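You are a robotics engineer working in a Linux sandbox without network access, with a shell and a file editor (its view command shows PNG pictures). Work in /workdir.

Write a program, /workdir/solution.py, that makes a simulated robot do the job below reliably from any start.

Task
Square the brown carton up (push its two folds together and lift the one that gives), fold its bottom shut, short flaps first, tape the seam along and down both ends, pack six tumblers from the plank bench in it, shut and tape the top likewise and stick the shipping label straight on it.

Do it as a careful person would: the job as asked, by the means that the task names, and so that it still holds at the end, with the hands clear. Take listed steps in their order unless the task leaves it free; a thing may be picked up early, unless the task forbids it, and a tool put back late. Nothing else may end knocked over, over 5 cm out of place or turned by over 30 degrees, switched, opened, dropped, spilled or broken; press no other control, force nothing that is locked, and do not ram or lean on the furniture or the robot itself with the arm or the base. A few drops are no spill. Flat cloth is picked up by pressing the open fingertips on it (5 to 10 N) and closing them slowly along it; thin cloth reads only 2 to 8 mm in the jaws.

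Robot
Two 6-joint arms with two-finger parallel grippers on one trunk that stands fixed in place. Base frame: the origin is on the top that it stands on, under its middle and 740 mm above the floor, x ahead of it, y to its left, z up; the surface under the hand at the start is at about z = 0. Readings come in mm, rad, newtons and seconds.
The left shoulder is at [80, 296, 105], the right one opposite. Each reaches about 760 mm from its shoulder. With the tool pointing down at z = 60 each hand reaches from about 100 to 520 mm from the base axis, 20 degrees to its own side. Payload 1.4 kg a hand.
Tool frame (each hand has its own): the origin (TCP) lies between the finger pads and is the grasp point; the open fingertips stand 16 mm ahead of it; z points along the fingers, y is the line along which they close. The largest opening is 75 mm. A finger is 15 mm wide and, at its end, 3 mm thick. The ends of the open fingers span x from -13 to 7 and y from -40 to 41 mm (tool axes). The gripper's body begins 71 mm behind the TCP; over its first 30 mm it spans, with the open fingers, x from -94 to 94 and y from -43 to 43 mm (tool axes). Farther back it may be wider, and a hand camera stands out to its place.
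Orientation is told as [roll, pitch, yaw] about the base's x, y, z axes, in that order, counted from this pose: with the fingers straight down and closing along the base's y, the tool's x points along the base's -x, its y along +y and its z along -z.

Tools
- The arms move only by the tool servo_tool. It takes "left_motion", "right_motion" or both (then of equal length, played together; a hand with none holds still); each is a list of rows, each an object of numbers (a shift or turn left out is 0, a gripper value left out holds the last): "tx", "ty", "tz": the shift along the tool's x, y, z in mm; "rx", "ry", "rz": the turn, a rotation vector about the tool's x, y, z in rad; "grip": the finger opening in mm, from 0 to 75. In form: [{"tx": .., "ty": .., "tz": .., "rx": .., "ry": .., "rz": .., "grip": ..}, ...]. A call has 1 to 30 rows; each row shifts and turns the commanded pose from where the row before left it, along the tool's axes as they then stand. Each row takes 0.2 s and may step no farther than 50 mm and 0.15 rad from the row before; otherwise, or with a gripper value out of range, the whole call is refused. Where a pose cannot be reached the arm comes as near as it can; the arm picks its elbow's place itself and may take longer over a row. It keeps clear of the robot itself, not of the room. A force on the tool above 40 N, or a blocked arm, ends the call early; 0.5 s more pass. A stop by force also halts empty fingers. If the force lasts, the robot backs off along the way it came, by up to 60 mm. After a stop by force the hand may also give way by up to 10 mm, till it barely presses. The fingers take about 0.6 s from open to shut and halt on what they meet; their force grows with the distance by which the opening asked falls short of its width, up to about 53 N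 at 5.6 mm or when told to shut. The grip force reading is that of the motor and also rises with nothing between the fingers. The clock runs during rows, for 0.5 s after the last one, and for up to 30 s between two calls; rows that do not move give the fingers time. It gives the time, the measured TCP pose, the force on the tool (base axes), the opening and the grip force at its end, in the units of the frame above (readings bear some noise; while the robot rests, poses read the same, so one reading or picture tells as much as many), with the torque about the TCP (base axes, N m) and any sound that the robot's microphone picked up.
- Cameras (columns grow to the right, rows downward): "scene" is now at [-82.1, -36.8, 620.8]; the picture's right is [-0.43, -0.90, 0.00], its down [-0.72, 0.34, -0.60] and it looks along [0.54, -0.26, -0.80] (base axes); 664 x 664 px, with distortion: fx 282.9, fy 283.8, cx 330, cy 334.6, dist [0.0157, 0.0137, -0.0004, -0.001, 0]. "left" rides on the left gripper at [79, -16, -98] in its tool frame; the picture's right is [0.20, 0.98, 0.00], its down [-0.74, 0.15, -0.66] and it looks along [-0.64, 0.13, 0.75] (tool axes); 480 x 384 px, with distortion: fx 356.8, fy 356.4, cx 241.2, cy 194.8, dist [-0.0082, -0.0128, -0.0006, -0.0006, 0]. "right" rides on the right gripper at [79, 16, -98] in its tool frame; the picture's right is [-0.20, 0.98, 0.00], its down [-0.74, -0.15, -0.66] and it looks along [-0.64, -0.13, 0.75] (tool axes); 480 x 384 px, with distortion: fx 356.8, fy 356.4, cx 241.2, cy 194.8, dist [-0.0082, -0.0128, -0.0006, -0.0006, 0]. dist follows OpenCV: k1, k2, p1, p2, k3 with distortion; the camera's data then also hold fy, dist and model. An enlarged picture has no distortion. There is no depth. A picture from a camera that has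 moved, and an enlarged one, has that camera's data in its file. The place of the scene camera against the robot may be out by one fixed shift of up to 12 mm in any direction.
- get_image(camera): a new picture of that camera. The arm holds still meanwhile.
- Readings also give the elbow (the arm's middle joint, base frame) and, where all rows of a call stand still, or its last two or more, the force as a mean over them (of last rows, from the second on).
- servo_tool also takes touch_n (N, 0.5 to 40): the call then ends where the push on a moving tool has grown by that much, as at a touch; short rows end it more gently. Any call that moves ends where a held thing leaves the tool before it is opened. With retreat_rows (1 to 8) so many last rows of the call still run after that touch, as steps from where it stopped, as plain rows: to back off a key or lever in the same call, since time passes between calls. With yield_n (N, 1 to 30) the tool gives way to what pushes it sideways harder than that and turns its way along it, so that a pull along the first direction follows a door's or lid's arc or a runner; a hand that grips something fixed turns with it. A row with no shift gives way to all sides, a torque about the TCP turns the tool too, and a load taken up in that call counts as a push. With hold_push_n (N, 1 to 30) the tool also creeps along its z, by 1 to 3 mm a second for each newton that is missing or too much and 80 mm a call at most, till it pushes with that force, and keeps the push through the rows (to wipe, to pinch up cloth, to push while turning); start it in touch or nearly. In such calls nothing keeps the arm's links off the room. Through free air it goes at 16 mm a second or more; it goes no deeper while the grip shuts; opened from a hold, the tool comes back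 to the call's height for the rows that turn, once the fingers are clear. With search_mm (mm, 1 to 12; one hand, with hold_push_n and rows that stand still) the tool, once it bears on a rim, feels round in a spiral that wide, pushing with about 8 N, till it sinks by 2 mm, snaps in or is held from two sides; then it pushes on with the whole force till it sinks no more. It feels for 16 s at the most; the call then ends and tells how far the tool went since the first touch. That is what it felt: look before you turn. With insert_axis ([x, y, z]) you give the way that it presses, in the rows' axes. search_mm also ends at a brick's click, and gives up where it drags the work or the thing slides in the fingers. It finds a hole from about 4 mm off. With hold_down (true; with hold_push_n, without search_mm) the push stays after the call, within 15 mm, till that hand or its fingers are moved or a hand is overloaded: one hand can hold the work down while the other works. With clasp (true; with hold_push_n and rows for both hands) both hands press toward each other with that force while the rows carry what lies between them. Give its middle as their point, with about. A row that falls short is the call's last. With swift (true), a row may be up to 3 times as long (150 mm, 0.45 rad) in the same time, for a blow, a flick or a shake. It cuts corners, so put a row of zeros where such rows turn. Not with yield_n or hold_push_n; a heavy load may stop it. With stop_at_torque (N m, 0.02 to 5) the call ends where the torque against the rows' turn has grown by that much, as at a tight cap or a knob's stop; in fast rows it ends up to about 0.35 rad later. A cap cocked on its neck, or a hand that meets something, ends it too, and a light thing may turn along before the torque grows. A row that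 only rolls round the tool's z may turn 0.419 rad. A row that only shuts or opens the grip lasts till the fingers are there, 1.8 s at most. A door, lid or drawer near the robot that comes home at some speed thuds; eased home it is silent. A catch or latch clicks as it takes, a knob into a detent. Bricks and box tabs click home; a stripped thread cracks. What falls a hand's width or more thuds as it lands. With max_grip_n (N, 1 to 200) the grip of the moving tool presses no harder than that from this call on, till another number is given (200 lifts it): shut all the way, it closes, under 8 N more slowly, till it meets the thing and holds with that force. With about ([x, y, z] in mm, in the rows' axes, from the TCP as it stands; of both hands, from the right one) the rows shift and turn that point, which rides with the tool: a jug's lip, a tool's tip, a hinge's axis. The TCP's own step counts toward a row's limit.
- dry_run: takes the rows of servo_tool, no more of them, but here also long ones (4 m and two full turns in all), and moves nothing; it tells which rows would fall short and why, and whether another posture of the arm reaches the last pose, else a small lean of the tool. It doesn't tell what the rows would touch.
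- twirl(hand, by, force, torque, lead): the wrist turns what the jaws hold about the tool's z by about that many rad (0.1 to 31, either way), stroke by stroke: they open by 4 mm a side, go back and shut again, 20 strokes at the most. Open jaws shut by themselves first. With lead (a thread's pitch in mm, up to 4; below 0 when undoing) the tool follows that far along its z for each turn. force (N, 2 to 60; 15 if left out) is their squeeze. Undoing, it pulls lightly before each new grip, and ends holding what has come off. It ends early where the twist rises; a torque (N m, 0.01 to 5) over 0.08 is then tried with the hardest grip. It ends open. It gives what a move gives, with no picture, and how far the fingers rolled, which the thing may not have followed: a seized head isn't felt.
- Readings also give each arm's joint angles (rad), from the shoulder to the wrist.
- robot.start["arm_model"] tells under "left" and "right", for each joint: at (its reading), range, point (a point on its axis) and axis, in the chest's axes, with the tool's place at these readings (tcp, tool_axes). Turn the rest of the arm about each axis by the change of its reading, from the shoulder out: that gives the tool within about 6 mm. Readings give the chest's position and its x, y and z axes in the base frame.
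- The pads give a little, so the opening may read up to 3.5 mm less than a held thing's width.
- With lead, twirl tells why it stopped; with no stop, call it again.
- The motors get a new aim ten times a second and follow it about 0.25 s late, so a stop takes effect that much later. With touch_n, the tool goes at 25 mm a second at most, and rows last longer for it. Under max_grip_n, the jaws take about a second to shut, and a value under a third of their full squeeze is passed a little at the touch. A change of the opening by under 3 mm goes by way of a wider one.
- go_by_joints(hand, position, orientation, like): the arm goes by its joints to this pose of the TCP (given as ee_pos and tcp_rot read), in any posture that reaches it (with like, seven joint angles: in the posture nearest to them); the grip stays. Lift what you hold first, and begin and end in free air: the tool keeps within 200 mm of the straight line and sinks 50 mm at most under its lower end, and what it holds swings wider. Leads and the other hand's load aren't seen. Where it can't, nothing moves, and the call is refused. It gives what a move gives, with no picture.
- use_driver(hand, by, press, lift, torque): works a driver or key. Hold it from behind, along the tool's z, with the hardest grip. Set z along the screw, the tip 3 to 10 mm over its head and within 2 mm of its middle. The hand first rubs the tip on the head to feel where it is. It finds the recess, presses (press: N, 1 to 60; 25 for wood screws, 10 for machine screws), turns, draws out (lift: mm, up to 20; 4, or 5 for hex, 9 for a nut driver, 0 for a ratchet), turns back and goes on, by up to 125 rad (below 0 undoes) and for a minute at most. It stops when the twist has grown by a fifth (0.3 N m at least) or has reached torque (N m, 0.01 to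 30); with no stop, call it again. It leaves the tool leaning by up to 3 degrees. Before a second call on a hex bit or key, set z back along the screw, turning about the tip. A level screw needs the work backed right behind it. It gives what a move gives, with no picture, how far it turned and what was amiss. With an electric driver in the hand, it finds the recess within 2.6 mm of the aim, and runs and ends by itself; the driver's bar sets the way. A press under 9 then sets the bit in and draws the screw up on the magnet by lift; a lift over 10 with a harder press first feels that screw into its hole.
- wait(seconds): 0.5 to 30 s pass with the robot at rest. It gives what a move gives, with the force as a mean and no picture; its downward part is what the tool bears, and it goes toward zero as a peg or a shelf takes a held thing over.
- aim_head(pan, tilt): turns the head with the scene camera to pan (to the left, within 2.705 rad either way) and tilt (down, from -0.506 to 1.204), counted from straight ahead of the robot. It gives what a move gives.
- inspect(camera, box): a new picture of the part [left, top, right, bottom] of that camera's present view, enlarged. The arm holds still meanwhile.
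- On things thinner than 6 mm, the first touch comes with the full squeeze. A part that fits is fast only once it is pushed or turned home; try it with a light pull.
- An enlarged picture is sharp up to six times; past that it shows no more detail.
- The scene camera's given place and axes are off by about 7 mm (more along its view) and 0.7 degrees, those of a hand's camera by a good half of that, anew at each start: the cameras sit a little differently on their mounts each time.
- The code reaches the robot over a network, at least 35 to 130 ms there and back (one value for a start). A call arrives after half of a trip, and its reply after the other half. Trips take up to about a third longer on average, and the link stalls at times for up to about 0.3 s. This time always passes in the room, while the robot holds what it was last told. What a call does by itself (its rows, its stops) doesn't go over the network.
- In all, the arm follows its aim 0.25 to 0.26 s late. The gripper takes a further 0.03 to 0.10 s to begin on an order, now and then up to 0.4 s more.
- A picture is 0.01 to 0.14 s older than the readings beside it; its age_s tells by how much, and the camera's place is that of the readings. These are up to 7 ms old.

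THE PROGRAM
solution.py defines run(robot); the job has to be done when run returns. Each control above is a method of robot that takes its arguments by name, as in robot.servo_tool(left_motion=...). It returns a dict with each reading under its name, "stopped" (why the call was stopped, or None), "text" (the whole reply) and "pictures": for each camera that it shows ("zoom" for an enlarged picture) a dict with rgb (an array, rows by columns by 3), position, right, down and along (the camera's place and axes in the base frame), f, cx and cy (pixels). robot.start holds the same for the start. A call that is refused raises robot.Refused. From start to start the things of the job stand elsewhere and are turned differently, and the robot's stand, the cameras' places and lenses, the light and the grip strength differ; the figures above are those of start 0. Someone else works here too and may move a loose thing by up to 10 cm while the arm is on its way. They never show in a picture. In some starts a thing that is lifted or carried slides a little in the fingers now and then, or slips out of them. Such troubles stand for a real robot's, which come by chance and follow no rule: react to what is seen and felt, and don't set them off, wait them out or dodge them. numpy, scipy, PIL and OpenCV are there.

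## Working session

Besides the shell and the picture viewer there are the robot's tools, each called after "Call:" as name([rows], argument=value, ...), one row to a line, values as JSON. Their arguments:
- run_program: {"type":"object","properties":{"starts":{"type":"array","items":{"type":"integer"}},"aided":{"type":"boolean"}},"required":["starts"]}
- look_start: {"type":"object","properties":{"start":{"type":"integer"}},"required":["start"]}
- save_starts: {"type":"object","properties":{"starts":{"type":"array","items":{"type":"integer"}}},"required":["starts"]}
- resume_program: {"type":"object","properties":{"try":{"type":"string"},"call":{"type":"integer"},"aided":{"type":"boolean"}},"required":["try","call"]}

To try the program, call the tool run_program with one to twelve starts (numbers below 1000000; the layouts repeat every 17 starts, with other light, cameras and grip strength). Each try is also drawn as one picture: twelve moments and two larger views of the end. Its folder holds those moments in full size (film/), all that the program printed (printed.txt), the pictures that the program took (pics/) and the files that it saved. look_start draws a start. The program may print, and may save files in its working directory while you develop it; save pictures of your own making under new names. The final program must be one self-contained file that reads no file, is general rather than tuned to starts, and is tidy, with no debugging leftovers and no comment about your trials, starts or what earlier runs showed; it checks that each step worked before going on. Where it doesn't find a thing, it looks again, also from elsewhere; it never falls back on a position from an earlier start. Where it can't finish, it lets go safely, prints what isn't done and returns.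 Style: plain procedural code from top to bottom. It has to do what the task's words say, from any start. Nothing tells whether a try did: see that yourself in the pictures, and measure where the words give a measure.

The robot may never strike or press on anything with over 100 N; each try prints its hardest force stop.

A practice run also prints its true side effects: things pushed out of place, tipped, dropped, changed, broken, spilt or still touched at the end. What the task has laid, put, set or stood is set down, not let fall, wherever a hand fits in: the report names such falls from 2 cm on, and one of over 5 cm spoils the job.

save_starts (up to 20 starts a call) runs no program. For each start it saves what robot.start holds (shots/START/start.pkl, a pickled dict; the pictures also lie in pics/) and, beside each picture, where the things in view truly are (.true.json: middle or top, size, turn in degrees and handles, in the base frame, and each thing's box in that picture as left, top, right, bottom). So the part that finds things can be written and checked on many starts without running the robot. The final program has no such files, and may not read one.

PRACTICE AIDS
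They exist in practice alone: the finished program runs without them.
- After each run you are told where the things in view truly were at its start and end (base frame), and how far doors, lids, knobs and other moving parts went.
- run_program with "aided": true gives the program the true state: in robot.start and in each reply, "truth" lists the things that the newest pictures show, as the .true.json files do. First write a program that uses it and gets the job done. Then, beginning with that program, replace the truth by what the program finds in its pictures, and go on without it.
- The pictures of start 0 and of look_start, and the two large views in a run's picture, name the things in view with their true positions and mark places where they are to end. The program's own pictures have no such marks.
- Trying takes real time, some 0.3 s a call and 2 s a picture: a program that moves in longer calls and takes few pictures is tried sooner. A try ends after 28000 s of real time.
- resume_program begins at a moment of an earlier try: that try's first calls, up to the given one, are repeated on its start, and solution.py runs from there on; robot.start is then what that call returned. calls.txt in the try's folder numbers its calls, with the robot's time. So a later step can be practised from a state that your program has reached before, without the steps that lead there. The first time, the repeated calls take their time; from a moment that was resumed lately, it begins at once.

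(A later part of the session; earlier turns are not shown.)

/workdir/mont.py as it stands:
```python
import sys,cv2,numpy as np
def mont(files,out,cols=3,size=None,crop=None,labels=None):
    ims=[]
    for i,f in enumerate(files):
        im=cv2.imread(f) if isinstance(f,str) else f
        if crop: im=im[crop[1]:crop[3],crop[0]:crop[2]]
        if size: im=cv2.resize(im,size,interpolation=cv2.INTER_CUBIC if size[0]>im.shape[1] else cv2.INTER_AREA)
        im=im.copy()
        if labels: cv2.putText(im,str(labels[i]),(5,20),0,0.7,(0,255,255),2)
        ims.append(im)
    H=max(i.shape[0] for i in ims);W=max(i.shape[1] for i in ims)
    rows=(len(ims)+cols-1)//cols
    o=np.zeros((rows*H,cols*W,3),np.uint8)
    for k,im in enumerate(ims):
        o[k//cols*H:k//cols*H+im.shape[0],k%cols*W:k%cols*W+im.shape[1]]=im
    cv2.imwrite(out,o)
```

```bash
cd /workdir; cat src/c_cam.py src/d_cal.py src/f_turn.py
```

```text
# ---------------------------------------------------------------- cameras

def camera_from(picture):
    """A picture with its camera's pose as told by the robot."""
    return {'rgb': picture['rgb'], 'dist': np.array(picture.get('dist', np.zeros(5)), float),
            'K': np.array([[picture['f'], 0, picture['cx']], [0, picture.get('fy', picture['f']), picture['cy']], [0, 0, 1]]),
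            'T': pose(picture['position'], Rotation.from_matrix(
                np.column_stack([picture['right'], picture['down'], picture['along']])).as_matrix())}


def look(name, box=None):
    """A new picture (enlarged if a box is given) with the calibrated pose of its camera."""
    if box is None:
        reading = STATE['robot'].get_image(camera=name)
    else:
        reading = STATE['robot'].inspect(camera=name, box=[float(b) for b in box])
    view = camera_from(reading['pictures'][name if box is None else 'zoom'])
    if name == 'scene':
        view['T'] = view['T'] @ STATE['scene_fix']
    else:
        view['in_tool'] = inverse(read_pose(name)) @ view['T'] @ STATE['mount'][name]
        view['T'] = where(name) @ view['in_tool']
    STATE['truth'] = reading.get('truth')  # DEV
    DEV_VIEW(name, view)  # DEV
    return view


def project(view, points):
    c = apply(inverse(view['T']), points)
    x, y = c[..., 0] / np.maximum(c[..., 2], 1e-3), c[..., 1] / np.maximum(c[..., 2], 1e-3)
    k1, k2, p1, p2, k3 = view['dist']
    if view['dist'].any():
        x, y = np.clip(x, -3, 3), np.clip(y, -3, 3)
        r2 = np.minimum(x * x + y * y, 3.5)
        g = 1 + r2 * (k1 + r2 * (k2 + r2 * k3))
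        x, y = x * g + 2 * p1 * x * y + p2 * (r2 + 2 * x * x), y * g + p1 * (r2 + 2 * y * y) + 2 * p2 * x * y
    K = view['K']
    return np.stack([K[0, 0] * x + K[0, 2], K[1, 1] * y + K[1, 2]], -1)


def camera_rays(view, pixels):
    flat = cv2.undistortPoints(np.asarray(pixels, float).reshape(-1, 1, 2), view['K'], view['dist']).reshape(-1, 2)
    return np.column_stack([flat, np.ones(len(flat))])


def hit_level(T, rays, z=0.0):
    d = rays @ T[:3, :3].T
    return T[:3, 3] + d * ((z - T[2, 3]) / np.minimum(d[:, 2], -1e-6))[:, None]


def on_level(view, pixels, z=0.0):
    return hit_level(view['T'], camera_rays(view, pixels), z)


def sample(view, points, image=None):
    """The picture's values at points in space, and whether they lie in it."""
    image = view['rgb'] if image is None else image
    uv = project(view, points).astype(np.float32)
    inside = (uv >= 0).all(-1) & (uv[..., 0] <= image.shape[1] - 1) & (uv[..., 1] <= image.shape[0] - 1)
    return cv2.remap(image, uv[..., 0], uv[..., 1], cv2.INTER_LINEAR, borderMode=cv2.BORDER_REPLICATE), inside


def level_grid(x0, x1, y0, y1, cell, z=0.0):
    """Points of a level plane, laid out as seen from above with x up and y to the left."""
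    xs, ys = np.meshgrid(np.arange(x1, x0, -cell), np.arange(y1, y0, -cell), indexing='ij')
    return np.stack([xs, ys, np.full(xs.shape, float(z))], -1)


def look_at(points, margin=12, least=110):
    """An enlarged scene picture that holds these points."""
    whole = STATE['overview']
    uv = project(whole, points).reshape(-1, 2)
    size = whole['rgb'].shape[0]
    side = min(size, max(least, np.ptp(uv, axis=0).max() + 2 * margin))
    corner = np.clip((uv.min(0) + uv.max(0) - side) / 2, 0, size - side)
    return look('scene', [*corner, *(corner + side)])


def bench_features(view, grid):
    """Features of the bench's grain: their places on the bench and their descriptors."""
    image, inside = sample(view, grid)
    grey = np.log(cv2.cvtColor(image, cv2.COLOR_RGB2GRAY).astype(np.float32) + 10)
    grey = cv2.GaussianBlur(grey, (0, 0), 1.2) - cv2.GaussianBlur(grey, (0, 0), 15)
    soft = cv2.GaussianBlur(image, (0, 0), 3).astype(np.float32)
    brown = soft[..., 0] > 1.3 * soft[..., 2] + 5
    mask = cv2.erode((inside & brown).astype(np.uint8), np.ones((13, 13), np.uint8))
    keys, descriptors = cv2.SIFT_create(contrastThreshold=0.02).detectAndCompute(
        np.clip(128 + 500 * grey, 0, 255).astype(np.uint8), mask)
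    if descriptors is None:
        return np.zeros((0, 3)), np.zeros((0, 128), np.float32)
    at = np.array([k.pt for k in keys])
    return grid[0, 0] + at[:, 1:] * (grid[1, 0] - grid[0, 0]) + at[:, :1] * (grid[0, 1] - grid[0, 0]), descriptors


def match_features(a, b, within):
    """Pairs of bench points from two feature sets that agree on one plane."""
    if min(len(a[0]), len(b[0])) < 10:
        return None
    near = np.zeros((len(a[0]), len(b[0])), np.uint8)
    for i, place in enumerate(a[0]):
        near[i] = np.abs(b[0][:, :2] - place[:2]).max(1) < within
    pairs = np.array([(m[0].queryIdx, m[0].trainIdx) for m in cv2.BFMatcher().knnMatch(a[1], b[1], 2, near)
                      if m and m[0].distance < (0.75 * m[1].distance if len(m) == 2 else 260)])
    if len(pairs) < 20:
        return None
    pa, pb = a[0][pairs[:, 0]], b[0][pairs[:, 1]]
    good = cv2.findHomography(pa[:, :2], pb[:, :2], cv2.RANSAC, 2.0)[1].ravel() > 0
    return (pa[good], pb[good]) if good.sum() >= 20 else None


# ---------------------------------------------------------------- calibration

HOME = vec(0.0, 0.44, 1.3, 1.42, 1.57, 0.0)
PARKED = vec(0.15, -0.55, 1.2, 1.1, 1.57, 0.0)
HEAD = (-0.25, 1.0)
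BENCH_TILES = [(60, 300, -330, -10), (60, 300, -10, 310), (300, 580, -330, -10), (300, 580, -10, 310)]
CALIBRATION_POSES = [(0.87, -0.13, 1.78, 1.4, 1.6, -1.68), (1.03, -0.46, 1.81, 1.09, 2.15, -1.8),
                     (1.05, -0.31, 2.24, 0.61, 2.28, -1.49), (1.49, 0.29, 1.46, 1.38, 2.34, -1.82),
                     (1.2, -0.1, 1.8, 1.2, 2.0, -0.7), (0.9, -0.2, 1.9, 1.35, 1.5, 0.2),
                     (0.78, 0.47, 1.44, 1.4, 0.82, 1.14), (1.0, 0.16, 1.28, 1.34, 1.66, 1.82),
                     (0.5, -0.46, 2.17, 0.5, 0.81, 1.83), (0.39, -0.01, 1.91, 1.26, 0.99, 1.79)]


def calibrated_poses(x, scene_T, hand_views):
    """The cameras' poses for a guess x of all errors, each in units of its usual size."""
    fix = {'scene_fix': pose(9 * x[:3], turn_matrix(0.01 * x[3:6])), 'offset': {}, 'shift': {}, 'mount': {},
           'sag': 0.003 * np.r_[0, 0.4 + 0.6 * x[6], 1.5 + x[7], 1.5 + 2 * x[8], 0, 0]}
    for hand, own in (('left', x[9:24]), ('right', x[24:39])):
        fix['offset'][hand] = own[:6] * [0.02, 0.02, 0.025, 0.06, 0.04, 0.04]
        fix['mount'][hand] = pose(3 * own[6:9], turn_matrix(0.006 * own[9:12]))
        fix['shift'][hand] = 6 * own[12:] + (fk(hand, HOME) - fk(hand, HOME + fix['offset'][hand]))[:3, 3]
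    poses = []
    for view in hand_views:
        hand = view['hand']
        tool = fk(hand, view['q'] + fix['offset'][hand] + fix['sag'] * view['load'])
        poses.append(shifted(tool, fix['shift'][hand]) @ view['in_tool'] @ fix['mount'][hand])
    return fix, scene_T @ fix['scene_fix'], poses


def calibration_errors(x, scene_T, hand_views):
    _, scene, poses = calibrated_poses(x, scene_T, hand_views)
    errors = []
    for view, T in zip(hand_views, poses):
        seen = apply(inverse(T), hit_level(scene, view['scene_rays']))
        errors.append((seen[:, :2] / seen[:, 2:] - view['rays'][:, :2] / view['rays'][:, 2:]).ravel() * 350)
    return np.concatenate(errors)


def solve_calibration(tiles, hand_views):
    scene_T, x = tiles[0]['T'], np.zeros(39)
    grid = level_grid(40, 580, -350, 330, 1.0)
    for within, scales in ((110, (10, 2)), (6, (1.5,))):
        _, scene, poses = calibrated_poses(x, scene_T, hand_views)
        places, descriptors = [], []
        for tile, (x0, x1, y0, y1) in zip(tiles, BENCH_TILES):
            found = bench_features(tile | {'T': scene}, level_grid(x0 - 15, x1 + 15, y0 - 15, y1 + 15, 1.0))
            own = ((found[0][:, :2] >= [x0, y0]) & (found[0][:, :2] < [x1, y1])).all(1)
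            places.append(found[0][own])
            descriptors.append(found[1][own])
        bench = np.vstack(places), np.vstack(descriptors)
        useful = []
        for view, T in zip(hand_views, poses):
            pairs = match_features(bench_features(view | {'T': T}, grid), bench, within)
            if pairs is not None:
                some = np.linspace(0, len(pairs[0]) - 1, min(50, len(pairs[0]))).astype(int)
                useful.append(view | {'rays': apply(inverse(T), pairs[0][some]),
                                      'scene_rays': apply(inverse(scene), pairs[1][some])})
        if min(sum(v['hand'] == hand for v in useful) for hand in SIDE) < 5:
            raise Trouble('the hand cameras do not make out the bench')
        for scale in scales:
            def cost(x):
                e = calibration_errors(x, scene_T, useful)
                return np.r_[np.sign(e) * scale * np.sqrt(np.log1p((e / scale) ** 2)) / 3, x]
            x = least_squares(cost, x, max_nfev=12).x
        spread = np.median(np.abs(calibration_errors(x, scene_T, useful)))
        print('calibration', len(useful), spread, x.round(1))  # DEV
    if spread > 2:
        raise Trouble('the cameras do not agree with the arms')
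    return calibrated_poses(x, scene_T, hand_views)[0]


def calibrate():
    """Finds the joints' offsets and the cameras' true places from the bench's grain, seen by all cameras."""
    swing(left=PARKED, right=PARKED)
    STATE['robot'].aim_head(pan=HEAD[0], tilt=HEAD[1])
    overview = STATE['overview'] = look('scene')
    tiles = [look_at(level_grid(x0 - 15, x1 + 15, y0 - 15, y1 + 15, 10)) for x0, x1, y0, y1 in BENCH_TILES]
    hand_views = []
    for hand in SIDE:
        for goal in CALIBRATION_POSES:
            swing(**{hand: goal})
            q = ik(hand, read_pose(hand))[0]
            hand_views.append(look(hand) | {'hand': hand, 'q': q, 'load': gravity_load(hand, q)})
        swing(**{hand: PARKED})
    STATE.update(solve_calibration(tiles, hand_views))
    overview['T'] = overview['T'] @ STATE['scene_fix']


# ---------------------------------------------------------------- turning the carton over

def fingers_at(tip, R, point=TIP):
    return pose(np.asarray(tip, float) - R @ point, R)


def on_wall(spot, inward, twist, lean):
    """Both fingertips on an upright wall, their line twisted from level and the hand leaning over it."""
    closing = turn_matrix(twist) @ np.cross(Z, inward)
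    return fingers_at(spot, tool_axes(np.cos(lean) * inward + np.sin(lean) * np.cross(closing, inward), closing))


def clasp_path(hand, spots, turns, inward, opening):
    """Poses that keep both fingertips on a wall while it turns, with the hand leaning where the arm has most room."""
    outline = hand_points(hand, opening)
    knots = [0, len(spots) // 2, len(spots) - 1]
    options = []
    for first in np.linspace(0.25, 0.75, 11):
        best = [max((min(room(hand, on_wall(spots[k] - back * inward, inward, turns[k] - first * turns[-1], lean), outline)
                         for back in (-15, 12)), lean) for lean in np.radians([15, 22, 30, 37])) for k in knots]
        options.append((min(best)[0], first, [lean for _, lean in best]))
    margin, first, leans = max(options)
    print('clasp', hand, round(margin), first, np.degrees(leans))  # DEV
    return [on_wall(spot, inward, turn - first * turns[-1], np.interp(k, knots, leans))
            for k, (spot, turn) in enumerate(zip(spots, turns))]


def roll_over(start, end, axis, half, outline, angle, opening=30):
    """Clasps two opposite walls and turns the carton by a quarter about the line between the hands."""
    shares = np.r_[0, np.linspace(0, 0.82, 8), 0.82, 1]
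    lifts = np.r_[0, np.full(8, 18), 0, -3]
    centres = [vec(*(start + share * (end - start)), lift - (outline @ turn_matrix(axis * angle * share).T)[:, 2].min())
               for share, lift in zip(shares, lifts)]
    turns = [axis * angle * min(share, 0.82) for share in shares]
    inward = {h: -SIDE[h] * axis for h in SIDE}
    paths = {h: clasp_path(h, [c - half * inward[h] for c in centres], turns, inward[h], opening) for h in SIDE}
    above = {h: on_wall(centres[0] - (half + 20) * inward[h] + 110 * Z, inward[h], 0 * Z, 0.65) for h in SIDE}
    goto({h: opening for h in SIDE}, **above)
    move(**{h: shifted(paths[h][0], -12 * inward[h]) for h in SIDE})
    pushes = np.r_[np.full(len(shares) - 1, 6), 3]
    held = {h: [pushing(h, T, push * inward[h] + 0.5 * Z) for T, push in zip(paths[h], pushes)] for h in SIDE}
    move(step=6, **{h: held[h][0] for h in SIDE})
    snap()  # DEV
    move(step=12, turn=0.07, **{h: held[h][1:6] for h in SIDE})
    snap(); show('left'); show('right')  # DEV
    move(step=12, turn=0.07, **{h: held[h][6:] for h in SIDE})
    snap()  # DEV
    move(step=8, **{h: shifted(paths[h][-1], -12 * inward[h]) for h in SIDE})
    move(**{h: on_wall(centres[-1] - (half + 25) * inward[h] + 90 * Z, inward[h], 0 * Z, 0.65) for h in SIDE})


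def turn_by_flap(start, goal, rim):
    """Holds an upright long flap and slides the carton from one pose on the bench to another."""
    options = []
    for hand, side, place, tilt, roll, end in itertools.product(
            SIDE, (1, -1), (-70, 0, 70), (-0.7, -0.5, 0.5, 0.7), (0, np.pi), (goal, goal @ pose(R=rz(np.pi)))):
        grasp = pose((place, 72 * side, rim - 20), ry(tilt) @ rz(roll) @ TOOL_DOWN)
        clear = pose((place, 72 * side, rim + 20), ry(np.sign(tilt) * 1.0) @ rz(roll) @ TOOL_DOWN)
        outline = hand_points(hand, 30)
        body = apply(grasp, outline[outline[:, 2] < -65])
        poses = [start @ clear, *(between(start, end, share) @ grasp for share in np.linspace(0, 1, 5)), end @ clear]
        if (body[np.abs(body[:, 0]) < 115, 2] > rim + 8).all() and min(reach_margin(hand, T) for T in poses) > 0:
            options.append((min(room(hand, T, outline) for T in poses), hand, poses))
    margin, hand, poses = max(options, key=lambda option: option[0])
    print('turn by flap', margin, hand, poses[1][:3, 2:].T, poses[-2][:3, 2:].T)  # DEV
    goto({hand: 36}, **{hand: poses[0]})
    move(step=15, **{hand: poses[1]})
    set_grip(hand, 0, max_grip_n=200)
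    move(turn=0.08, **{hand: [shifted(T, 3 * Z) for T in poses[1:-1]] + [poses[-2]]})
    set_grip(hand, 36)
    move(**{hand: poses[-1]})
    swing(**{hand: PARKED})
```

```bash
cd /workdir; cat dev.py; echo ------; cat e.py; echo -----; cat b o build.py dry.py sheet.py devlib.py
```

```text
# ---- development harness (never part of the final program)
import pickle, time, json, os, traceback
np.set_printoptions(precision=2, suppress=True, linewidth=220)
DEV = {'calls': 0, 't0': time.time()}
class Counted:
    def __init__(s, robot): s._r = robot; s.start = robot.start; s.Refused = robot.Refused
    def __getattr__(s, name):
        f = getattr(s._r, name)
        def g(**kw):
            DEV['calls'] += 1
            r = f(**kw)
            if name == 'servo_tool':
                with open('log.pkl', 'ab') as o: pickle.dump((DEV['calls'], dict(STATE['command']), {k: v for k, v in r.items() if k != 'pictures'}), o)
            return r
        return g
def DEV_VIEW(name, view):
    os.makedirs('views', exist_ok=True)
    pickle.dump({k: v for k, v in view.items() if k != 'rgb'} | {'name': name, 'truth': STATE.get('truth'), 'hands': {h: where(h) for h in SIDE}, 'q': {h: ik(h, read_pose(h))[0] for h in SIDE}, 'gaps': {h: gap(h) for h in SIDE}}, open('views/%03d.pkl' % DEV['calls'], 'wb'))
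    view['call'] = DEV['calls']
    cv2.imwrite('views/%03d.png' % DEV['calls'], view['rgb'][..., ::-1], [cv2.IMWRITE_PNG_COMPRESSION, 1])
def mark(name):
    pickle.dump(({k: v for k, v in STATE.items() if k != 'robot'}, DEV['calls']), open('mark_%s.pkl' % name, 'wb'))
    print('MARK', name, 'call', DEV['calls'], 'clock', STATE['reading']['clock'], 'real', round(time.time() - DEV['t0']))
def restore(run, name):
    st, DEV['calls'] = pickle.load(open('/workdir/runs/%s/mark_%s.pkl' % (run, name), 'rb'))
    STATE.update(st)
    STATE['reading'] = dict(STATE['reading'])
def show(h, tag=''):
    T = where(h); C = aim(h)
    print(tag, h, 'p', T[:3, 3].round(1), 'p-cmd', (T[:3, 3] - C[:3, 3]).round(1), 'rot', np.degrees(turn_vector(T[:3, :3] @ C[:3, :3].T)).round(1), 'F', force(h), 'gap', gap(h), STATE['reading'][h + '_grip_force'])
def truth(*keys):
    return [t for t in (STATE.get('truth') or []) if any(k in t['name'] for k in keys)]
def angles():
    short = lambda n: ''.join({'back': 'K', 'bottom': 'b', 'top': 't', 'flap': '', 'wall': ''}.get(w, w[0].upper()) for w in n.split()[2:]) or 'C'
    print('  ', ' '.join(sorted('%s=%s' % (short(t['name']), t.get('now') if 'now' in t else (t.get('centre') or t.get('top'), t.get('yaw'), t.get('tilt'))) for t in truth('brown carton'))).replace('.0,', ',').replace(', ', ','))
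def down(yaw=0, tilt=0, az=None):
    az = yaw if az is None else az
    return rz(az) @ ry(-tilt) @ rz(yaw - az) @ TOOL_DOWN
def goto(grips=None, **ps):
    qs = {}
    for h, T in ps.items():
        q = true_joints(h, T); assert reach_margin(h, T) > 0, (h, T, q); qs[h] = q
    return swing(grips, **qs)
def run(robot):
    begin(Counted(robot))
    try:
        experiment()
    except Exception:
        print(traceback.format_exc()[-1200:])
    mark('end')
def dirn(az,t): return vec(np.sin(t)*np.cos(az),np.sin(t)*np.sin(az),-np.cos(t))
def tipped(tip,R): return pose(np.asarray(tip,float)-R@[3,0,16],R)
def hand_pts(h,g=0):
    P=[]
    for s in (1,-1):
        for x,z,th in ((7,16,2),(-4,16,2),(7,-15,7),(-35,-15,7),(7,-40,18),(-62,-42,18),(-92,-58,27),(-92,-70,27),(7,-58,27),(7,-70,27),(-45,-58,27)):
            P+=[(x,s*g/2,z),(x,s*(g/2+th),z)]
        P+=[(x,s*43,z) for x in (-92,-45,5) for z in (-70,-95)]
    P+=[(-44+30*np.cos(a),30*np.sin(a),z) for a in np.arange(0,6.28,0.785) for z in (-120,-150,-190)]
    cy=-16*SIDE[h]
    P+=[(90+a,cy+b,-116+c) for a,b,c in ((18,0,0),(-18,0,0),(0,15,0),(0,-15,0),(0,0,18),(0,0,-18))]+[(x,cy/2,-123) for x in (10,35,60)]
    return np.array(P,float)
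def clear(h,T,g=0):
    P=apply(T,hand_pts(h,g)); q,m=ik(h,T); J=arm_chain(h,q)[1]
    body=P[hand_pts(h,g)[:,2]<-30]
    def seg(a,b):
        t=np.clip((P-a)@(b-a)/((b-a)@(b-a)),0,1); return np.linalg.norm(P-a-t[:,None]*(b-a),axis=1).min()
    return dict(reach=round(m,2),bench=round(body[:,2].min()),base=round(seg(vec(60,300*SIDE[h],0),vec(60,300*SIDE[h],110))-50),upper=round(seg(J[0],J[1])-35),mast=round(seg(vec(0,0,0),vec(0,0,600))-45))
def wedge(az,t,up=1):
    """closing line in the vertical plane of the tilt"""
    a=dirn(az,t); return tool_axes(a,up*Z)
rad=np.radians
def snap(pts=((40,200,0),(300,-220,0),(40,-220,0),(300,200,150))):
    v=look_at(pts); angles(); return v
def tip(h,y=0): return apply(where(h),[3,y,16])
def feel(h,by,n=9,y=0):
    s=move(**{h:shifted(aim(h),by)},step=5,options={'touch_n':n}); print('feel',h,tip(h,y).round(1),bool(s)); return tip(h,y)
def at(p,R,local): return pose(np.asarray(p,float)-R@np.asarray(local,float),R)
ROLLER=vec(231,-34,0)
def gun_at(p,az,e):
    d=vec(np.cos(az),np.sin(az),0); u=-(np.cos(e)*d+np.sin(e)*Z); w=-np.sin(e)*d+np.cos(e)*Z
    return at(p,np.column_stack([u,w,np.cross(u,w)]),ROLLER)
def wrench(h):
    qc=ik(h,STATE['command'][h])[0]; q=ik(h,read_pose(h))[0]
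    return ((q-qc)*STIFFNESS).round(2)
def gunpose(): return where('right')@inverse(STATE['grip'])
def gshow(tag=''):
    G=gunpose(); print(tag,'roller',apply(G,ROLLER).round(1),'elev',np.degrees(np.arcsin(-G[2,0])).round(1),'lean',np.degrees(np.arcsin(G[2,2])).round(1),'F',force('right'),'gap',gap('right'),[l for l in STATE['reading']['text'].split('\n') if 'sound' in l or 'heard' in l])
def gun_cmd(p,az,e,F=(0,0,0)):
    return pushing('right',gun_at(p,az,rad(e))@STATE['grip'],F,apply(inverse(STATE['grip']),ROLLER))
def eye(h,p,target,roll=0):
    """tool pose whose camera sits at p and looks at target; best roll"""
    M=inverse(read_pose(h))@camera_from(STATE['start_pics'][h])['T'] if 0 else CAM_IN_TOOL[h]
    best=None
    for r in np.arange(-3.1,3.1,0.1):
        T=pose(p,tool_axes(np.asarray(target,float)-p,Z+1e-3)@rz(r))@inverse(M); m=reach_margin(h,T); c=clear(h,T,0)
        sc=min(m,0.4)+0.002*T[2,3] if c['bench']>25 and c['base']>30 and c['upper']>30 and c['mast']>0 and T[2,3]>40 and m>0.05 else -9
        if best is None or sc>best[0]: best=(sc,T)
    assert best[0]>-9
    return best[1]
CAM_IN_TOOL={h:pose((79,-16*s,-98),Rotation.from_matrix(np.array([[0.2*s,0.98,0],[-0.74,0.15*s,-0.66],[-0.64,0.13*s,0.75]]).T).as_matrix()) for h,s in SIDE.items()}
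def gun_on(p,d,N,e):
    d=unit(d); N=unit(N); e=rad(e); u=-(np.cos(e)*d+np.sin(e)*N); w=-np.sin(e)*d+np.cos(e)*N
    return at(p,np.column_stack([u,w,np.cross(u,w)]),ROLLER)
def gun_push(G,F=(0,0,0)): return pushing('right',G@STATE['grip'],F,apply(inverse(STATE['grip']),ROLLER))
def said():
    t=[l for l in STATE['reading']['text'].split('\n') if not l.startswith(('left_','right_','clock','chest','head'))]
    print('SAID',[l[:160] for l in t][:4])
def take_gun():
    G=pose((87,-527,29),rz(rad(15))); grip=pose((25,0,-2),np.diag([1.,-1,-1])@ry(0.17)); T=G@grip
    goto({'right':65},right=shifted(T,90*Z)); move(right=T,step=15)
    set_grip('right',0,max_grip_n=200); STATE['grip']=inverse(G)@where('right')
    STATE['load']['right']=(3.6,apply(inverse(STATE['grip']),(105,10,0)))
    move(right=shifted(T,110*Z),step=15)
def find_R(h,tips,azs,tilts,g=0,extra=None):
    best=None
    for az in azs:
        for t in tilts:
            for r in np.arange(-3.1,3.1,0.2):
                R=down(az,t)@rz(r); sc=9
                for p in tips:
                    T=tipped(p,R); m=reach_margin(h,T)
                    if m<0.03: sc=-9; break
                    c=clear(h,T,g); sc=min(sc,m,(c['bench']-10)/100,(c['base']-25)/100,(c['upper']-25)/100,(c['mast']+10)/100)
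                    if extra: sc=min(sc,extra(T))
                if best is None or sc>best[0]: best=(sc,R,az,t,r)
    print('find_R',np.round([best[0],*best[2:]],2)); return best[1]
def carry(c0,a0,c1,a1,half,z,opening=45,lean=0.65):
    def P(s,h,out=0,dz=0,F=0):
        a=a0+s*(a1-a0); inw=-SIDE[h]*vec(np.cos(a),np.sin(a),0)
        return pushing(h,on_wall(vec(*(c0+s*(c1-c0)),z+dz)-(half+out)*inw,inw,0*Z,lean),F*inw)
    print([round(room(h,P(s,h,o,dz),hand_points(h,opening))) for h in SIDE for s,o,dz in ((0,12,60),(0,12,0),(1,12,0))])
    goto({h:opening for h in SIDE},**{h:P(0,h,12,60) for h in SIDE}); move(**{h:P(0,h,12) for h in SIDE})
    move(step=8,**{h:[P(0,h,F=5),P(0,h,0,8,5),P(1,h,0,8,5),P(1,h,F=5),P(1,h,15)] for h in SIDE})
def rect(a,b,fw=X): return np.array([s*a*fw+t*b*Z for s in (1,-1) for t in (1,-1)])
BOX=((100,150,0),(300,-150,0),(100,-150,230),(300,150,230),(100,150,230))
def flap_pose(hinge,inw,th,r,lean,F=0,lift=0):
    th=rad(th); along=np.cos(th)*Z+np.sin(th)*inw; n=np.cos(th)*inw-np.sin(th)*Z
    return on_wall(hinge+r*along-(2+lift)*n,inw,0*Z,np.pi/2-rad(lean)),F*n

def palm(p,inw,lean=0.12): return on_wall(p,inw,0*Z,lean)
------
def experiment():
    restore('032_start2','near')
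    d=-X; H=164; c=vec(208,-69,0)
    K=lambda s,z,e,F=(0,0,0): gun_push(gun_on(c+s*d+z*Z,d,Z,e),F)
    def go(*ks,step=8):
        move(right=[K(*k) for k in ks],step=step,turn=0.06); gshow()
    go((104,H+12,30,-5*Z))
    go((118,H+12,30,-5*Z),(128,H+6,30,-1*Z),(128,H-3,30))
    go((116,H-6,28,-6*d)); snap(BOX)
    go((116,H-30,28,-6*d))
    go((116,H-55,28,-6*d)); snap(BOX)
    mark('down')
    for e in (40,52):
        go((116,H-55,e,-4*d))
    go((135,H-55,50),(145,H+30,55))
    go((0,H+70,90),(-130,H+50,90),step=20); snap(BOX)
    move(left=shifted(aim('left'),vec(0,30,90))); swing(left=PARKED)
    q=true_joints('right',aim('right')); q[0]=-0.7; swing(right=q)
    mark('taped')
    goto(left=eye('left',vec(420,40,230),vec(312,-75,130))); look('left')
-----
#!/bin/bash
cd /workdir; python3 build.py e.py && python3 dry.py
#!/bin/bash
d=$(ls -d /workdir/runs/* | tail -1); echo $d; grep -v '^$' $d/printed.txt | cut -c1-${1:-330}
import sys,glob
src=''.join(open(f).read() for f in sorted(glob.glob('/workdir/src/*.py')))
if sys.argv[1]=='final':
    src='\n'.join(l for l in src.split('\n') if '# DEV' not in l)
else:
    src=src.replace('\ndef run(robot)','\ndef final_run(robot)')+'\n'+open('/workdir/dev.py').read()+'\n'+open(sys.argv[1]).read()
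compile(src,'solution.py','exec')
open('/workdir/solution.py','w').write(src)
# kinematic dry run of solution.py (dev experiments that restore a mark)
import os,sys,pickle,numpy as np
os.makedirs('/tmp/dry',exist_ok=True); os.chdir('/tmp/dry')
g={}; exec(compile(open('/workdir/solution.py').read(),'solution.py','exec'),g)
S=g['STATE']; R=g['Rotation']
class Fake:
    class Refused(Exception): pass
    start=pickle.load(open('/workdir/shots/2/start.pkl','rb'))
    def servo_tool(s,left_motion=None,right_motion=None,**kw):
        r=dict(S['reading']); out=[]
        for h,m in (('left',left_motion),('right',right_motion)):
            if not m: continue
            T=S['command'][h]; r[h+'_ee_pos']=list(T[:3,3]); r[h+'_tcp_rot']=list(R.from_matrix(T[:3,:3]@g['TOOL_DOWN']).as_euler('xyz'))
            rooms=[]
            for row in m[::-1]:
                if np.linalg.norm([row['tx'],row['ty'],row['tz']])>50 or np.linalg.norm([row['rx'],row['ry'],row['rz']])>0.15: print('   ROW TOO LONG',h,row)
                rooms.append(g['room'](h,g['to_true'](h,T),g['hand_points'](h,row.get('grip',r[h+'_finger_gap']))))
                T=T@g['inverse'](g['pose']([row['tx'],row['ty'],row['tz']],g['turn_matrix']([row['rx'],row['ry'],row['rz']])))
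            if 'grip' in m[-1]: r[h+'_finger_gap']=m[-1]['grip']
            if min(rooms)<8: out.append('%s room %d (row %d/%d)'%(h,min(rooms),len(m)-np.argmin(rooms),len(m)))
            n=len(m)
        r['clock']+=0.2*n+0.7; r['stopped']=None; r['text']=''
        if out: print('   call',g['DEV']['calls'],*out)
        return r
    def __getattr__(s,n): return lambda **kw: S['reading']
def look(*a,**k): g['DEV']['calls']+=1; return None
for n in ('look','look_at','snap'): g[n]=look
for n in ('show','gshow','said','angles'): g[n]=lambda *a,**k:None
g['run'](Fake())
# usage: sheet.py run first last cols size
import sys,glob,cv2
from mont import mont
d=sorted(glob.glob(f'/workdir/runs/{sys.argv[1]}*'))[-1]
a=sys.argv[2]; cols=int(sys.argv[3]); sz=int(sys.argv[4])
fs=sorted(glob.glob(d+'/views/*.png'),key=lambda f:int(f.split('/')[-1].split('.')[0]))
num=lambda f:int(f.split('/')[-1].split('.')[0])
if a.startswith('last'): fs=fs[-int(a[4:]):]
elif '-' in a: lo,hi=map(int,a.split('-')); fs=[f for f in fs if lo<=num(f)<=hi]
else: fs=[f for f in fs if num(f) in map(int,a.split(','))]
ims=[]
for f in fs:
    im=cv2.imread(f); k=sz/im.shape[1]; ims.append(cv2.resize(im,None,fx=k,fy=k,interpolation=cv2.INTER_AREA if k<1 else cv2.INTER_CUBIC))
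mont(ims,'/workdir/v/a.png',cols,labels=[num(f) for f in fs]); print(len(fs),'pictures')
import glob,pickle,sys
exec(''.join(open(f).read() for f in sorted(glob.glob('/workdir/src/*.py'))))
np.set_printoptions(precision=2,suppress=True,linewidth=220)
from mont import mont
def rundir(r): return sorted(glob.glob(f'/workdir/runs/{r}*'))[-1]
def loadview(run,n):
    d=rundir(run); v=pickle.load(open(f'{d}/views/{n:03d}.pkl','rb'))
    v['rgb']=cv2.imread(f'{d}/views/{n:03d}.png')[...,::-1].copy(); return v
def viewlist(run): return sorted(int(f.split('/')[-1][:-4]) for f in glob.glob(rundir(run)+'/views/*.pkl'))
def down(yaw=0, tilt=0, az=None):
    az = yaw if az is None else az
    return rz(az) @ ry(-tilt) @ rz(yaw - az) @ TOOL_DOWN
def logs(run):
    out=[]
    with open(rundir(run)+'/log.pkl','rb') as f:
        while True:
            try: out.append(pickle.load(f))
            except EOFError: return out
```

```bash
cd /workdir; ./o 400; python3 sheet.py 034 last4 2 520; ls runs | tail -8; ls runs/034_start2 runs/034_start2/film
```

```text
/workdir/runs/034_start2
 roller [106.5 -68.1 177.6] elev 30.5 lean 0.2 F [ 0.7 -1.1  1.6] gap 21.9 []
 roller [ 79.4 -66.2 160.4] elev 30.9 lean 0.0 F [-3.3 -1.7 -0.5] gap 21.9 []
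 roller [132.7 -88.7 188.9] elev 18.6 lean 0.8 F [-4.   0.1 -0.9] gap 21.9 []
   C=([213,-6,116.0],-178,90) Fb=87.9 Ft=1.1 I=([216,-78,156.0],-178,None) Kb=90.1 L=89.8 Lb=89.8 R=89.8 Rb=89.8
 roller [142.6 -92.2 178.8] elev 14.9 lean 1.0 F [-0.2 -1.4 -0.5] gap 21.9 []
 roller [ 156.3 -102.1  174.5] elev 9.5 lean 1.2 F [-0.8 -1.3  2.5] gap 21.9 []
   C=([213,-5,116.0],-178,90) Fb=87.9 Ft=1.5 I=([216,-77,156.0],-178,None) Kb=90.1 L=89.8 Lb=89.8 R=89.8 Rb=89.8
MARK down call 205 clock 382.8 real 13
 roller [ 170.9 -100.6  172.8] elev 19.7 lean 2.1 F [0.  2.3 0.1] gap 21.9 []
 roller [ 191.5 -104.   170.8] elev 29.9 lean 2.6 F [-1.6 -0.7  3.6] gap 21.9 []
 roller [ 62.5 -66.7 193.2] elev 55.2 lean -0.0 F [ 3.3  1.  -9.2] gap 21.9 []
 roller [335.7 -68.8 213.4] elev 89.0 lean 0.7 F [ -4.    1.7 -10.5] gap 21.9 ['heard: snap']
   C=([213,-3,116.0],-178,90) Fb=87.9 Ft=3.0 I=([216,-75,156.0],-178,None) Kb=90.1 L=89.8 Lb=89.8 R=89.8 Rb=89.8
MARK taped call 213 clock 402.6 real 44
MARK end call 215 clock 407.2 real 51
4 pictures
027_start2
028_start2
029_start2
030_start2
031_start2
032_start2
033_start2
034_start2
runs/034_start2:
calls.txt
film
film.png
log.pkl
mark_down.pkl
mark_end.pkl
mark_taped.pkl
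pics
printed.txt
solution.py
views

runs/034_start2/film:
00_375s.png
01_375s.png
02_375s.png
03_396s.png
04_396s.png
05_396s.png
06_396s.png
07_396s.png
08_396s.png
09_407s.png
10_407s.png
11_407s.png
```

View /workdir/v/a.png

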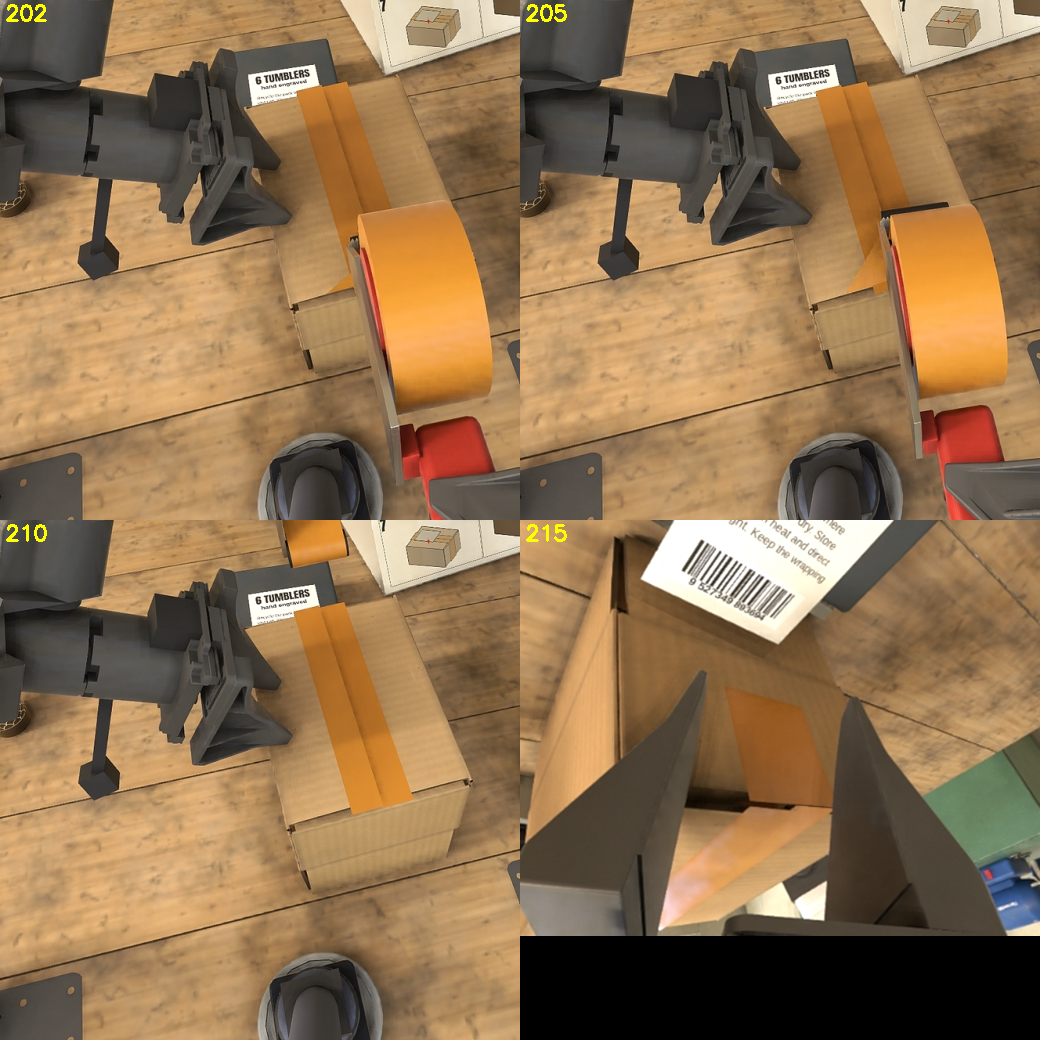

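```bash
cd /workdir; cat runs/033_start2/printed.txt | cut -c1-250; sed -n '/^def experiment/,$p' runs/033_start2/solution.py; cat runs/032_start2/printed.txt | cut -c1-250; sed -n '/^def experiment/,$p' runs/032_start2/solution.py;  sed -n '/^def experiment/,$p' runs/031_start2/solution.py; python3 sheet.py 033 last6 3 420
```

```text
 roller [ 77.1 -67.4 172.7] elev 32.7 lean 0.3 F [ 3.   1.1 -7.5] gap 21.9 []
SAID ["right joints allow a turn about the tool's z of: [2.793, -1.396]"]
 roller [ 76.7 -66.6 157.7] elev 32.7 lean 0.3 F [-1.4 -0.3 -2.8] gap 21.9 []
SAID ["right joints allow a turn about the tool's z of: [2.793, -1.396]"]
 roller [ 92.6 -69.7 153.8] elev 30.6 lean -0.3 F [-4.7 -1.1 -1.1] gap 21.9 []
SAID ["right joints allow a turn about the tool's z of: [2.967, -1.222]"]
 roller [ 91.  -66.8 109.6] elev 31.1 lean -0.5 F [-4.2 -3.2 -0.6] gap 21.9 []
SAID ["right joints allow a turn about the tool's z of: [2.967, -1.222]"]
   C=([207,-4,116.0],-179,90) Fb=87.9 Ft=2.6 I=([208,-75,156.0],-179,None) K=90.2 Kb=90.1 L=89.8 Lb=89.8 R=89.8 Rb=89.8
MARK down call 203 clock 381.3 real 44
 roller [ 92.6 -67.7 107.3] elev 40.1 lean 0.0 F [-3.7  0.3 -6.4] gap 21.9 []
SAID ["right joints allow a turn about the tool's z of: [2.793, -1.396]"]
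 roller [ 93.5 -68.1 107.7] elev 49.6 lean 0.5 F [-3.7 -0.7 -5.4] gap 21.9 ['heard: snap']
SAID ["right joints allow a turn about the tool's z of: [2.618, -1.571]", 'heard: snap']
 roller [ 90.1 -64.5 110.7] elev 58.1 lean -0.3 F [-6.6 -0.8 -3.6] gap 21.9 []
SAID ["right joints allow a turn about the tool's z of: [2.618, -1.571]"]
 roller [ 87.7 -57.8 119.2] elev 66.9 lean -1.8 F [-8.2 -0.9 -0.5] gap 21.9 []
SAID ["right joints allow a turn about the tool's z of: [2.443, -1.571]"]
 roller [ 86.7 -51.7 126.7] elev 74.6 lean -3.6 F [-4.3  0.5  0.8] gap 21.9 []
SAID ["right joints allow a turn about the tool's z of: [2.443, -1.745]"]
 roller [ 72.1 -62.9 113.8] elev 74.6 lean -0.8 F [ 3.3  0.3 -3. ] gap 21.9 []
SAID ["right joints allow a turn about the tool's z of: [2.269, -1.745]"]
   C=([211,-6,116.0],-178,90) Fb=87.9 Ft=1.0 I=([213,-78,156.0],-178,None) K=90.2 Kb=90.0 L=89.8 Lb=89.7 R=89.8 Rb=89.7
 roller [ 58.5 -70.  171.7] elev 74.2 lean 0.8 F [ 2.4  1.5 -2.6] gap 21.9 []
SAID ["right joints allow a turn about the tool's z of: [2.269, -1.92]"]
   C=([211,-6,116.0],-178,90) Fb=87.9 Ft=1.0 I=([213,-78,156.0],-178,None) K=90.2 Kb=90.0 L=89.8 Lb=89.7 R=89.8 Rb=89.7
 roller [337.  -71.1 213.3] elev 88.9 lean 0.8 F [ -7.1   2.6 -12.2] gap 21.9 []
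SAID ["right joints allow a turn about the tool's z of: [2.793, -1.396]"]
   C=([211,-6,116.0],-178,90) Fb=87.8 Ft=0.9 I=([213,-78,156.0],-178,None) K=90.2 Kb=90.0 L=89.8 Lb=89.7 R=89.8 Rb=89.7
MARK end call 214 clock 398.3 real 76
def experiment():
    restore('032_start2','near')
    d=-X; H=164; c=vec(208,-69,0)
    K=lambda s,z,e,F=(0,0,0): gun_push(gun_on(c+s*d+z*Z,d,Z,e),F)
    def go(*ks,step=8):
        move(right=[K(*k) for k in ks],step=step,turn=0.06); gshow(); said()
    go((110,H+12,32,-1*Z),(130,H+12,32))
    go((130,H-5,32))
    go((116,H-10,30,-3*d))
    go((116,H-55,30,-3*d)); snap(BOX)
    mark('down')
    for e in (40,50,58,66,74):
        go((116,H-55,e,-3*d))
    go((135,H-55,74)); snap(BOX)
    go((150,H+10,74)); snap(BOX)
    go((150,H+50,74),(0,H+70,90),(-130,H+50,90),step=20); snap(BOX)
 roller [283.5 -69.5 176.8] elev 87.6 lean 0.5 F [ 3.8 -2.4  3.4] gap 21.9 []
   C=([207,-3,116.0],-179,90) Fb=87.7 I=([208,-75,156.0],-179,None) K=90.2 Kb=90.3 Lb=90.0 R=89.8 Rb=90.0
 roller [261.4 -68.2 176.8] elev 87.4 lean 0.2 F [-0.1 -1.7 -1.7] gap 21.9 ['heard: rip']
   C=([207,-3,116.0],-179,90) Fb=87.7 I=([208,-75,156.0],-179,None) K=90.2 Kb=90.3 Lb=90.0 R=89.8 Rb=90.0
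MARK anchored call 191 clock 358.0 real 32
   C=([207,-3,116.0],-179,90) Fb=87.8 I=([208,-75,156.0],-179,None) Kb=90.3 L=89.8 Lb=90.0 R=89.8 Rb=90.0
 left p [206.3  -2.3 178.3] p-cmd [  9.8 -26.2  46.4] rot [-9.8 -4.4 -1.6] F [ 0.4  0.9 10.2] gap 50.1 0.0
 roller [172.3 -70.5 177. ] elev 49.7 lean 0.5 F [1.3 0.7 1.9] gap 21.9 ['heard: rip, rip, rip']
   C=([207,-3,116.0],-179,90) Fb=87.8 I=([208,-75,156.0],-179,None) Kb=90.2 L=89.8 Lb=89.9 R=89.8 Rb=89.9
 roller [117.8 -68.8 177.6] elev 34.7 lean 0.3 F [ 2.2  2.  -0.6] gap 21.9 ['heard: rip, rip, rip']
   C=([207,-3,116.0],-179,90) Fb=87.9 I=([208,-75,156.0],-179,None) Kb=90.2 L=89.8 Lb=89.9 R=89.8 Rb=89.9
MARK near call 198 clock 374.9 real 57
 roller [152.1 -96.4 174.2] elev 13.2 lean 1.5 F [-1.5 -2.   2.9] gap 21.9 ['heard: rip']
   C=([207,-2,116.0],-179,90) Fb=87.9 I=([208,-74,156.0],-179,None) Kb=90.2 L=89.8 Lb=89.8 R=89.8 Rb=89.8
MARK down call 200 clock 378.8 real 64
 roller [172.8 -98.2 171.5] elev 25.8 lean 2.0 F [0.7 1.2 2.8] gap 21.9 []
   C=([207,-3,116.0],-179,90) Fb=87.9 I=([208,-74,156.0],-179,None) Kb=90.2 L=89.8 Lb=89.8 R=89.8 Rb=89.9
 roller [187.8 -93.5 168.4] elev 42.2 lean 0.0 F [-2.5 -2.7  6.2] gap 22.2 []
   C=([207,-3,116.0],-179,90) Fb=87.9 I=([208,-74,156.0],-179,None) Kb=90.2 L=89.8 Lb=89.9 R=89.8 Rb=89.9
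MARK end call 204 clock 383.2 real 73
def experiment():
    restore('031_start2','started')
    d=-X; H=164; c=vec(208,-69,0)
    K=lambda s,z,e,F=(0,0,0): gun_push(gun_on(c+s*d+z*Z,d,Z,e),F)
    PL=lambda y,z,F=0,lean=0.1,x=-25: pushing('left',palm(c+vec(x,y,H+4+z),-Y,lean),(0,0,-F),(7,0,16+min(y,0)))
    TOP=((100,10,164),(330,-150,164),(100,-150,100),(330,10,200))
    def go(*ks,step=8):
        move(right=[K(*k) for k in ks],step=step,turn=0.06); gshow(); snap(TOP)
    go((-85,H+14,88),(-70,H+12,88,-3*Z))
    go((-45,H+12,88,-4*Z))
    mark('anchored')
    move(left=[PL(-35,0,2),PL(-35,20),PL(55,25,0,0.5,0)],step=12); snap(TOP)
    move(left=PL(55,0,8,0.5,0),step=12); show('left')
    go((0,H+12,65,-4*Z),(40,H+12,50,-4*Z))
    go((95,H+12,35,-4*Z))
    mark('near')
    go((104,H+12,30,-3*Z),(113,H+8,30,-2*Z-2*d),(116,H,30,-4*d),(116,H-50,30,-4*d))
    mark('down')
    go((116,H-50,45,-3*d))
    go((116,H-50,60,-3*d))
def experiment():
    restore('030_start2','ready')
    d=-X; H=164; c=vec(208,-69,0)
    K=lambda s,z,e,F=(0,0,0): gun_push(gun_on(c+s*d+z*Z,d,Z,e),F)
    PL=lambda y,z,F=0,lean=0.1: pushing('left',palm(c+vec(-25,y,H+4+z),-Y,lean),(0,0,-F),(7,0,16+min(y,0)))
    goto({'left':50},left=PL(-35,70)); move(left=[PL(-35,30,2),PL(-35,0,5),PL(-35,0,11)],step=10); show('left')
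    TOP=((100,10,164),(330,-150,164),(100,-150,100),(330,10,200))
    snap(TOP); mark('held')
    def go(*ks,step=8):
        move(right=[K(*k) for k in ks],step=step,turn=0.06); gshow(); snap(TOP)
    go((-135,H-50,88),(-116,H-50,88),(-116,H-50,88,4*d))
    go((-116,H-10,88,4*d))
    go((-116,H,88,4*d),(-112,H+8,88,3*d-3*Z),(-104,H+12,88,-5*Z),(-85,H+12,88,-5*Z))
    go((-50,H+12,88,-5*Z))
    mark('started')
4 pictures
```

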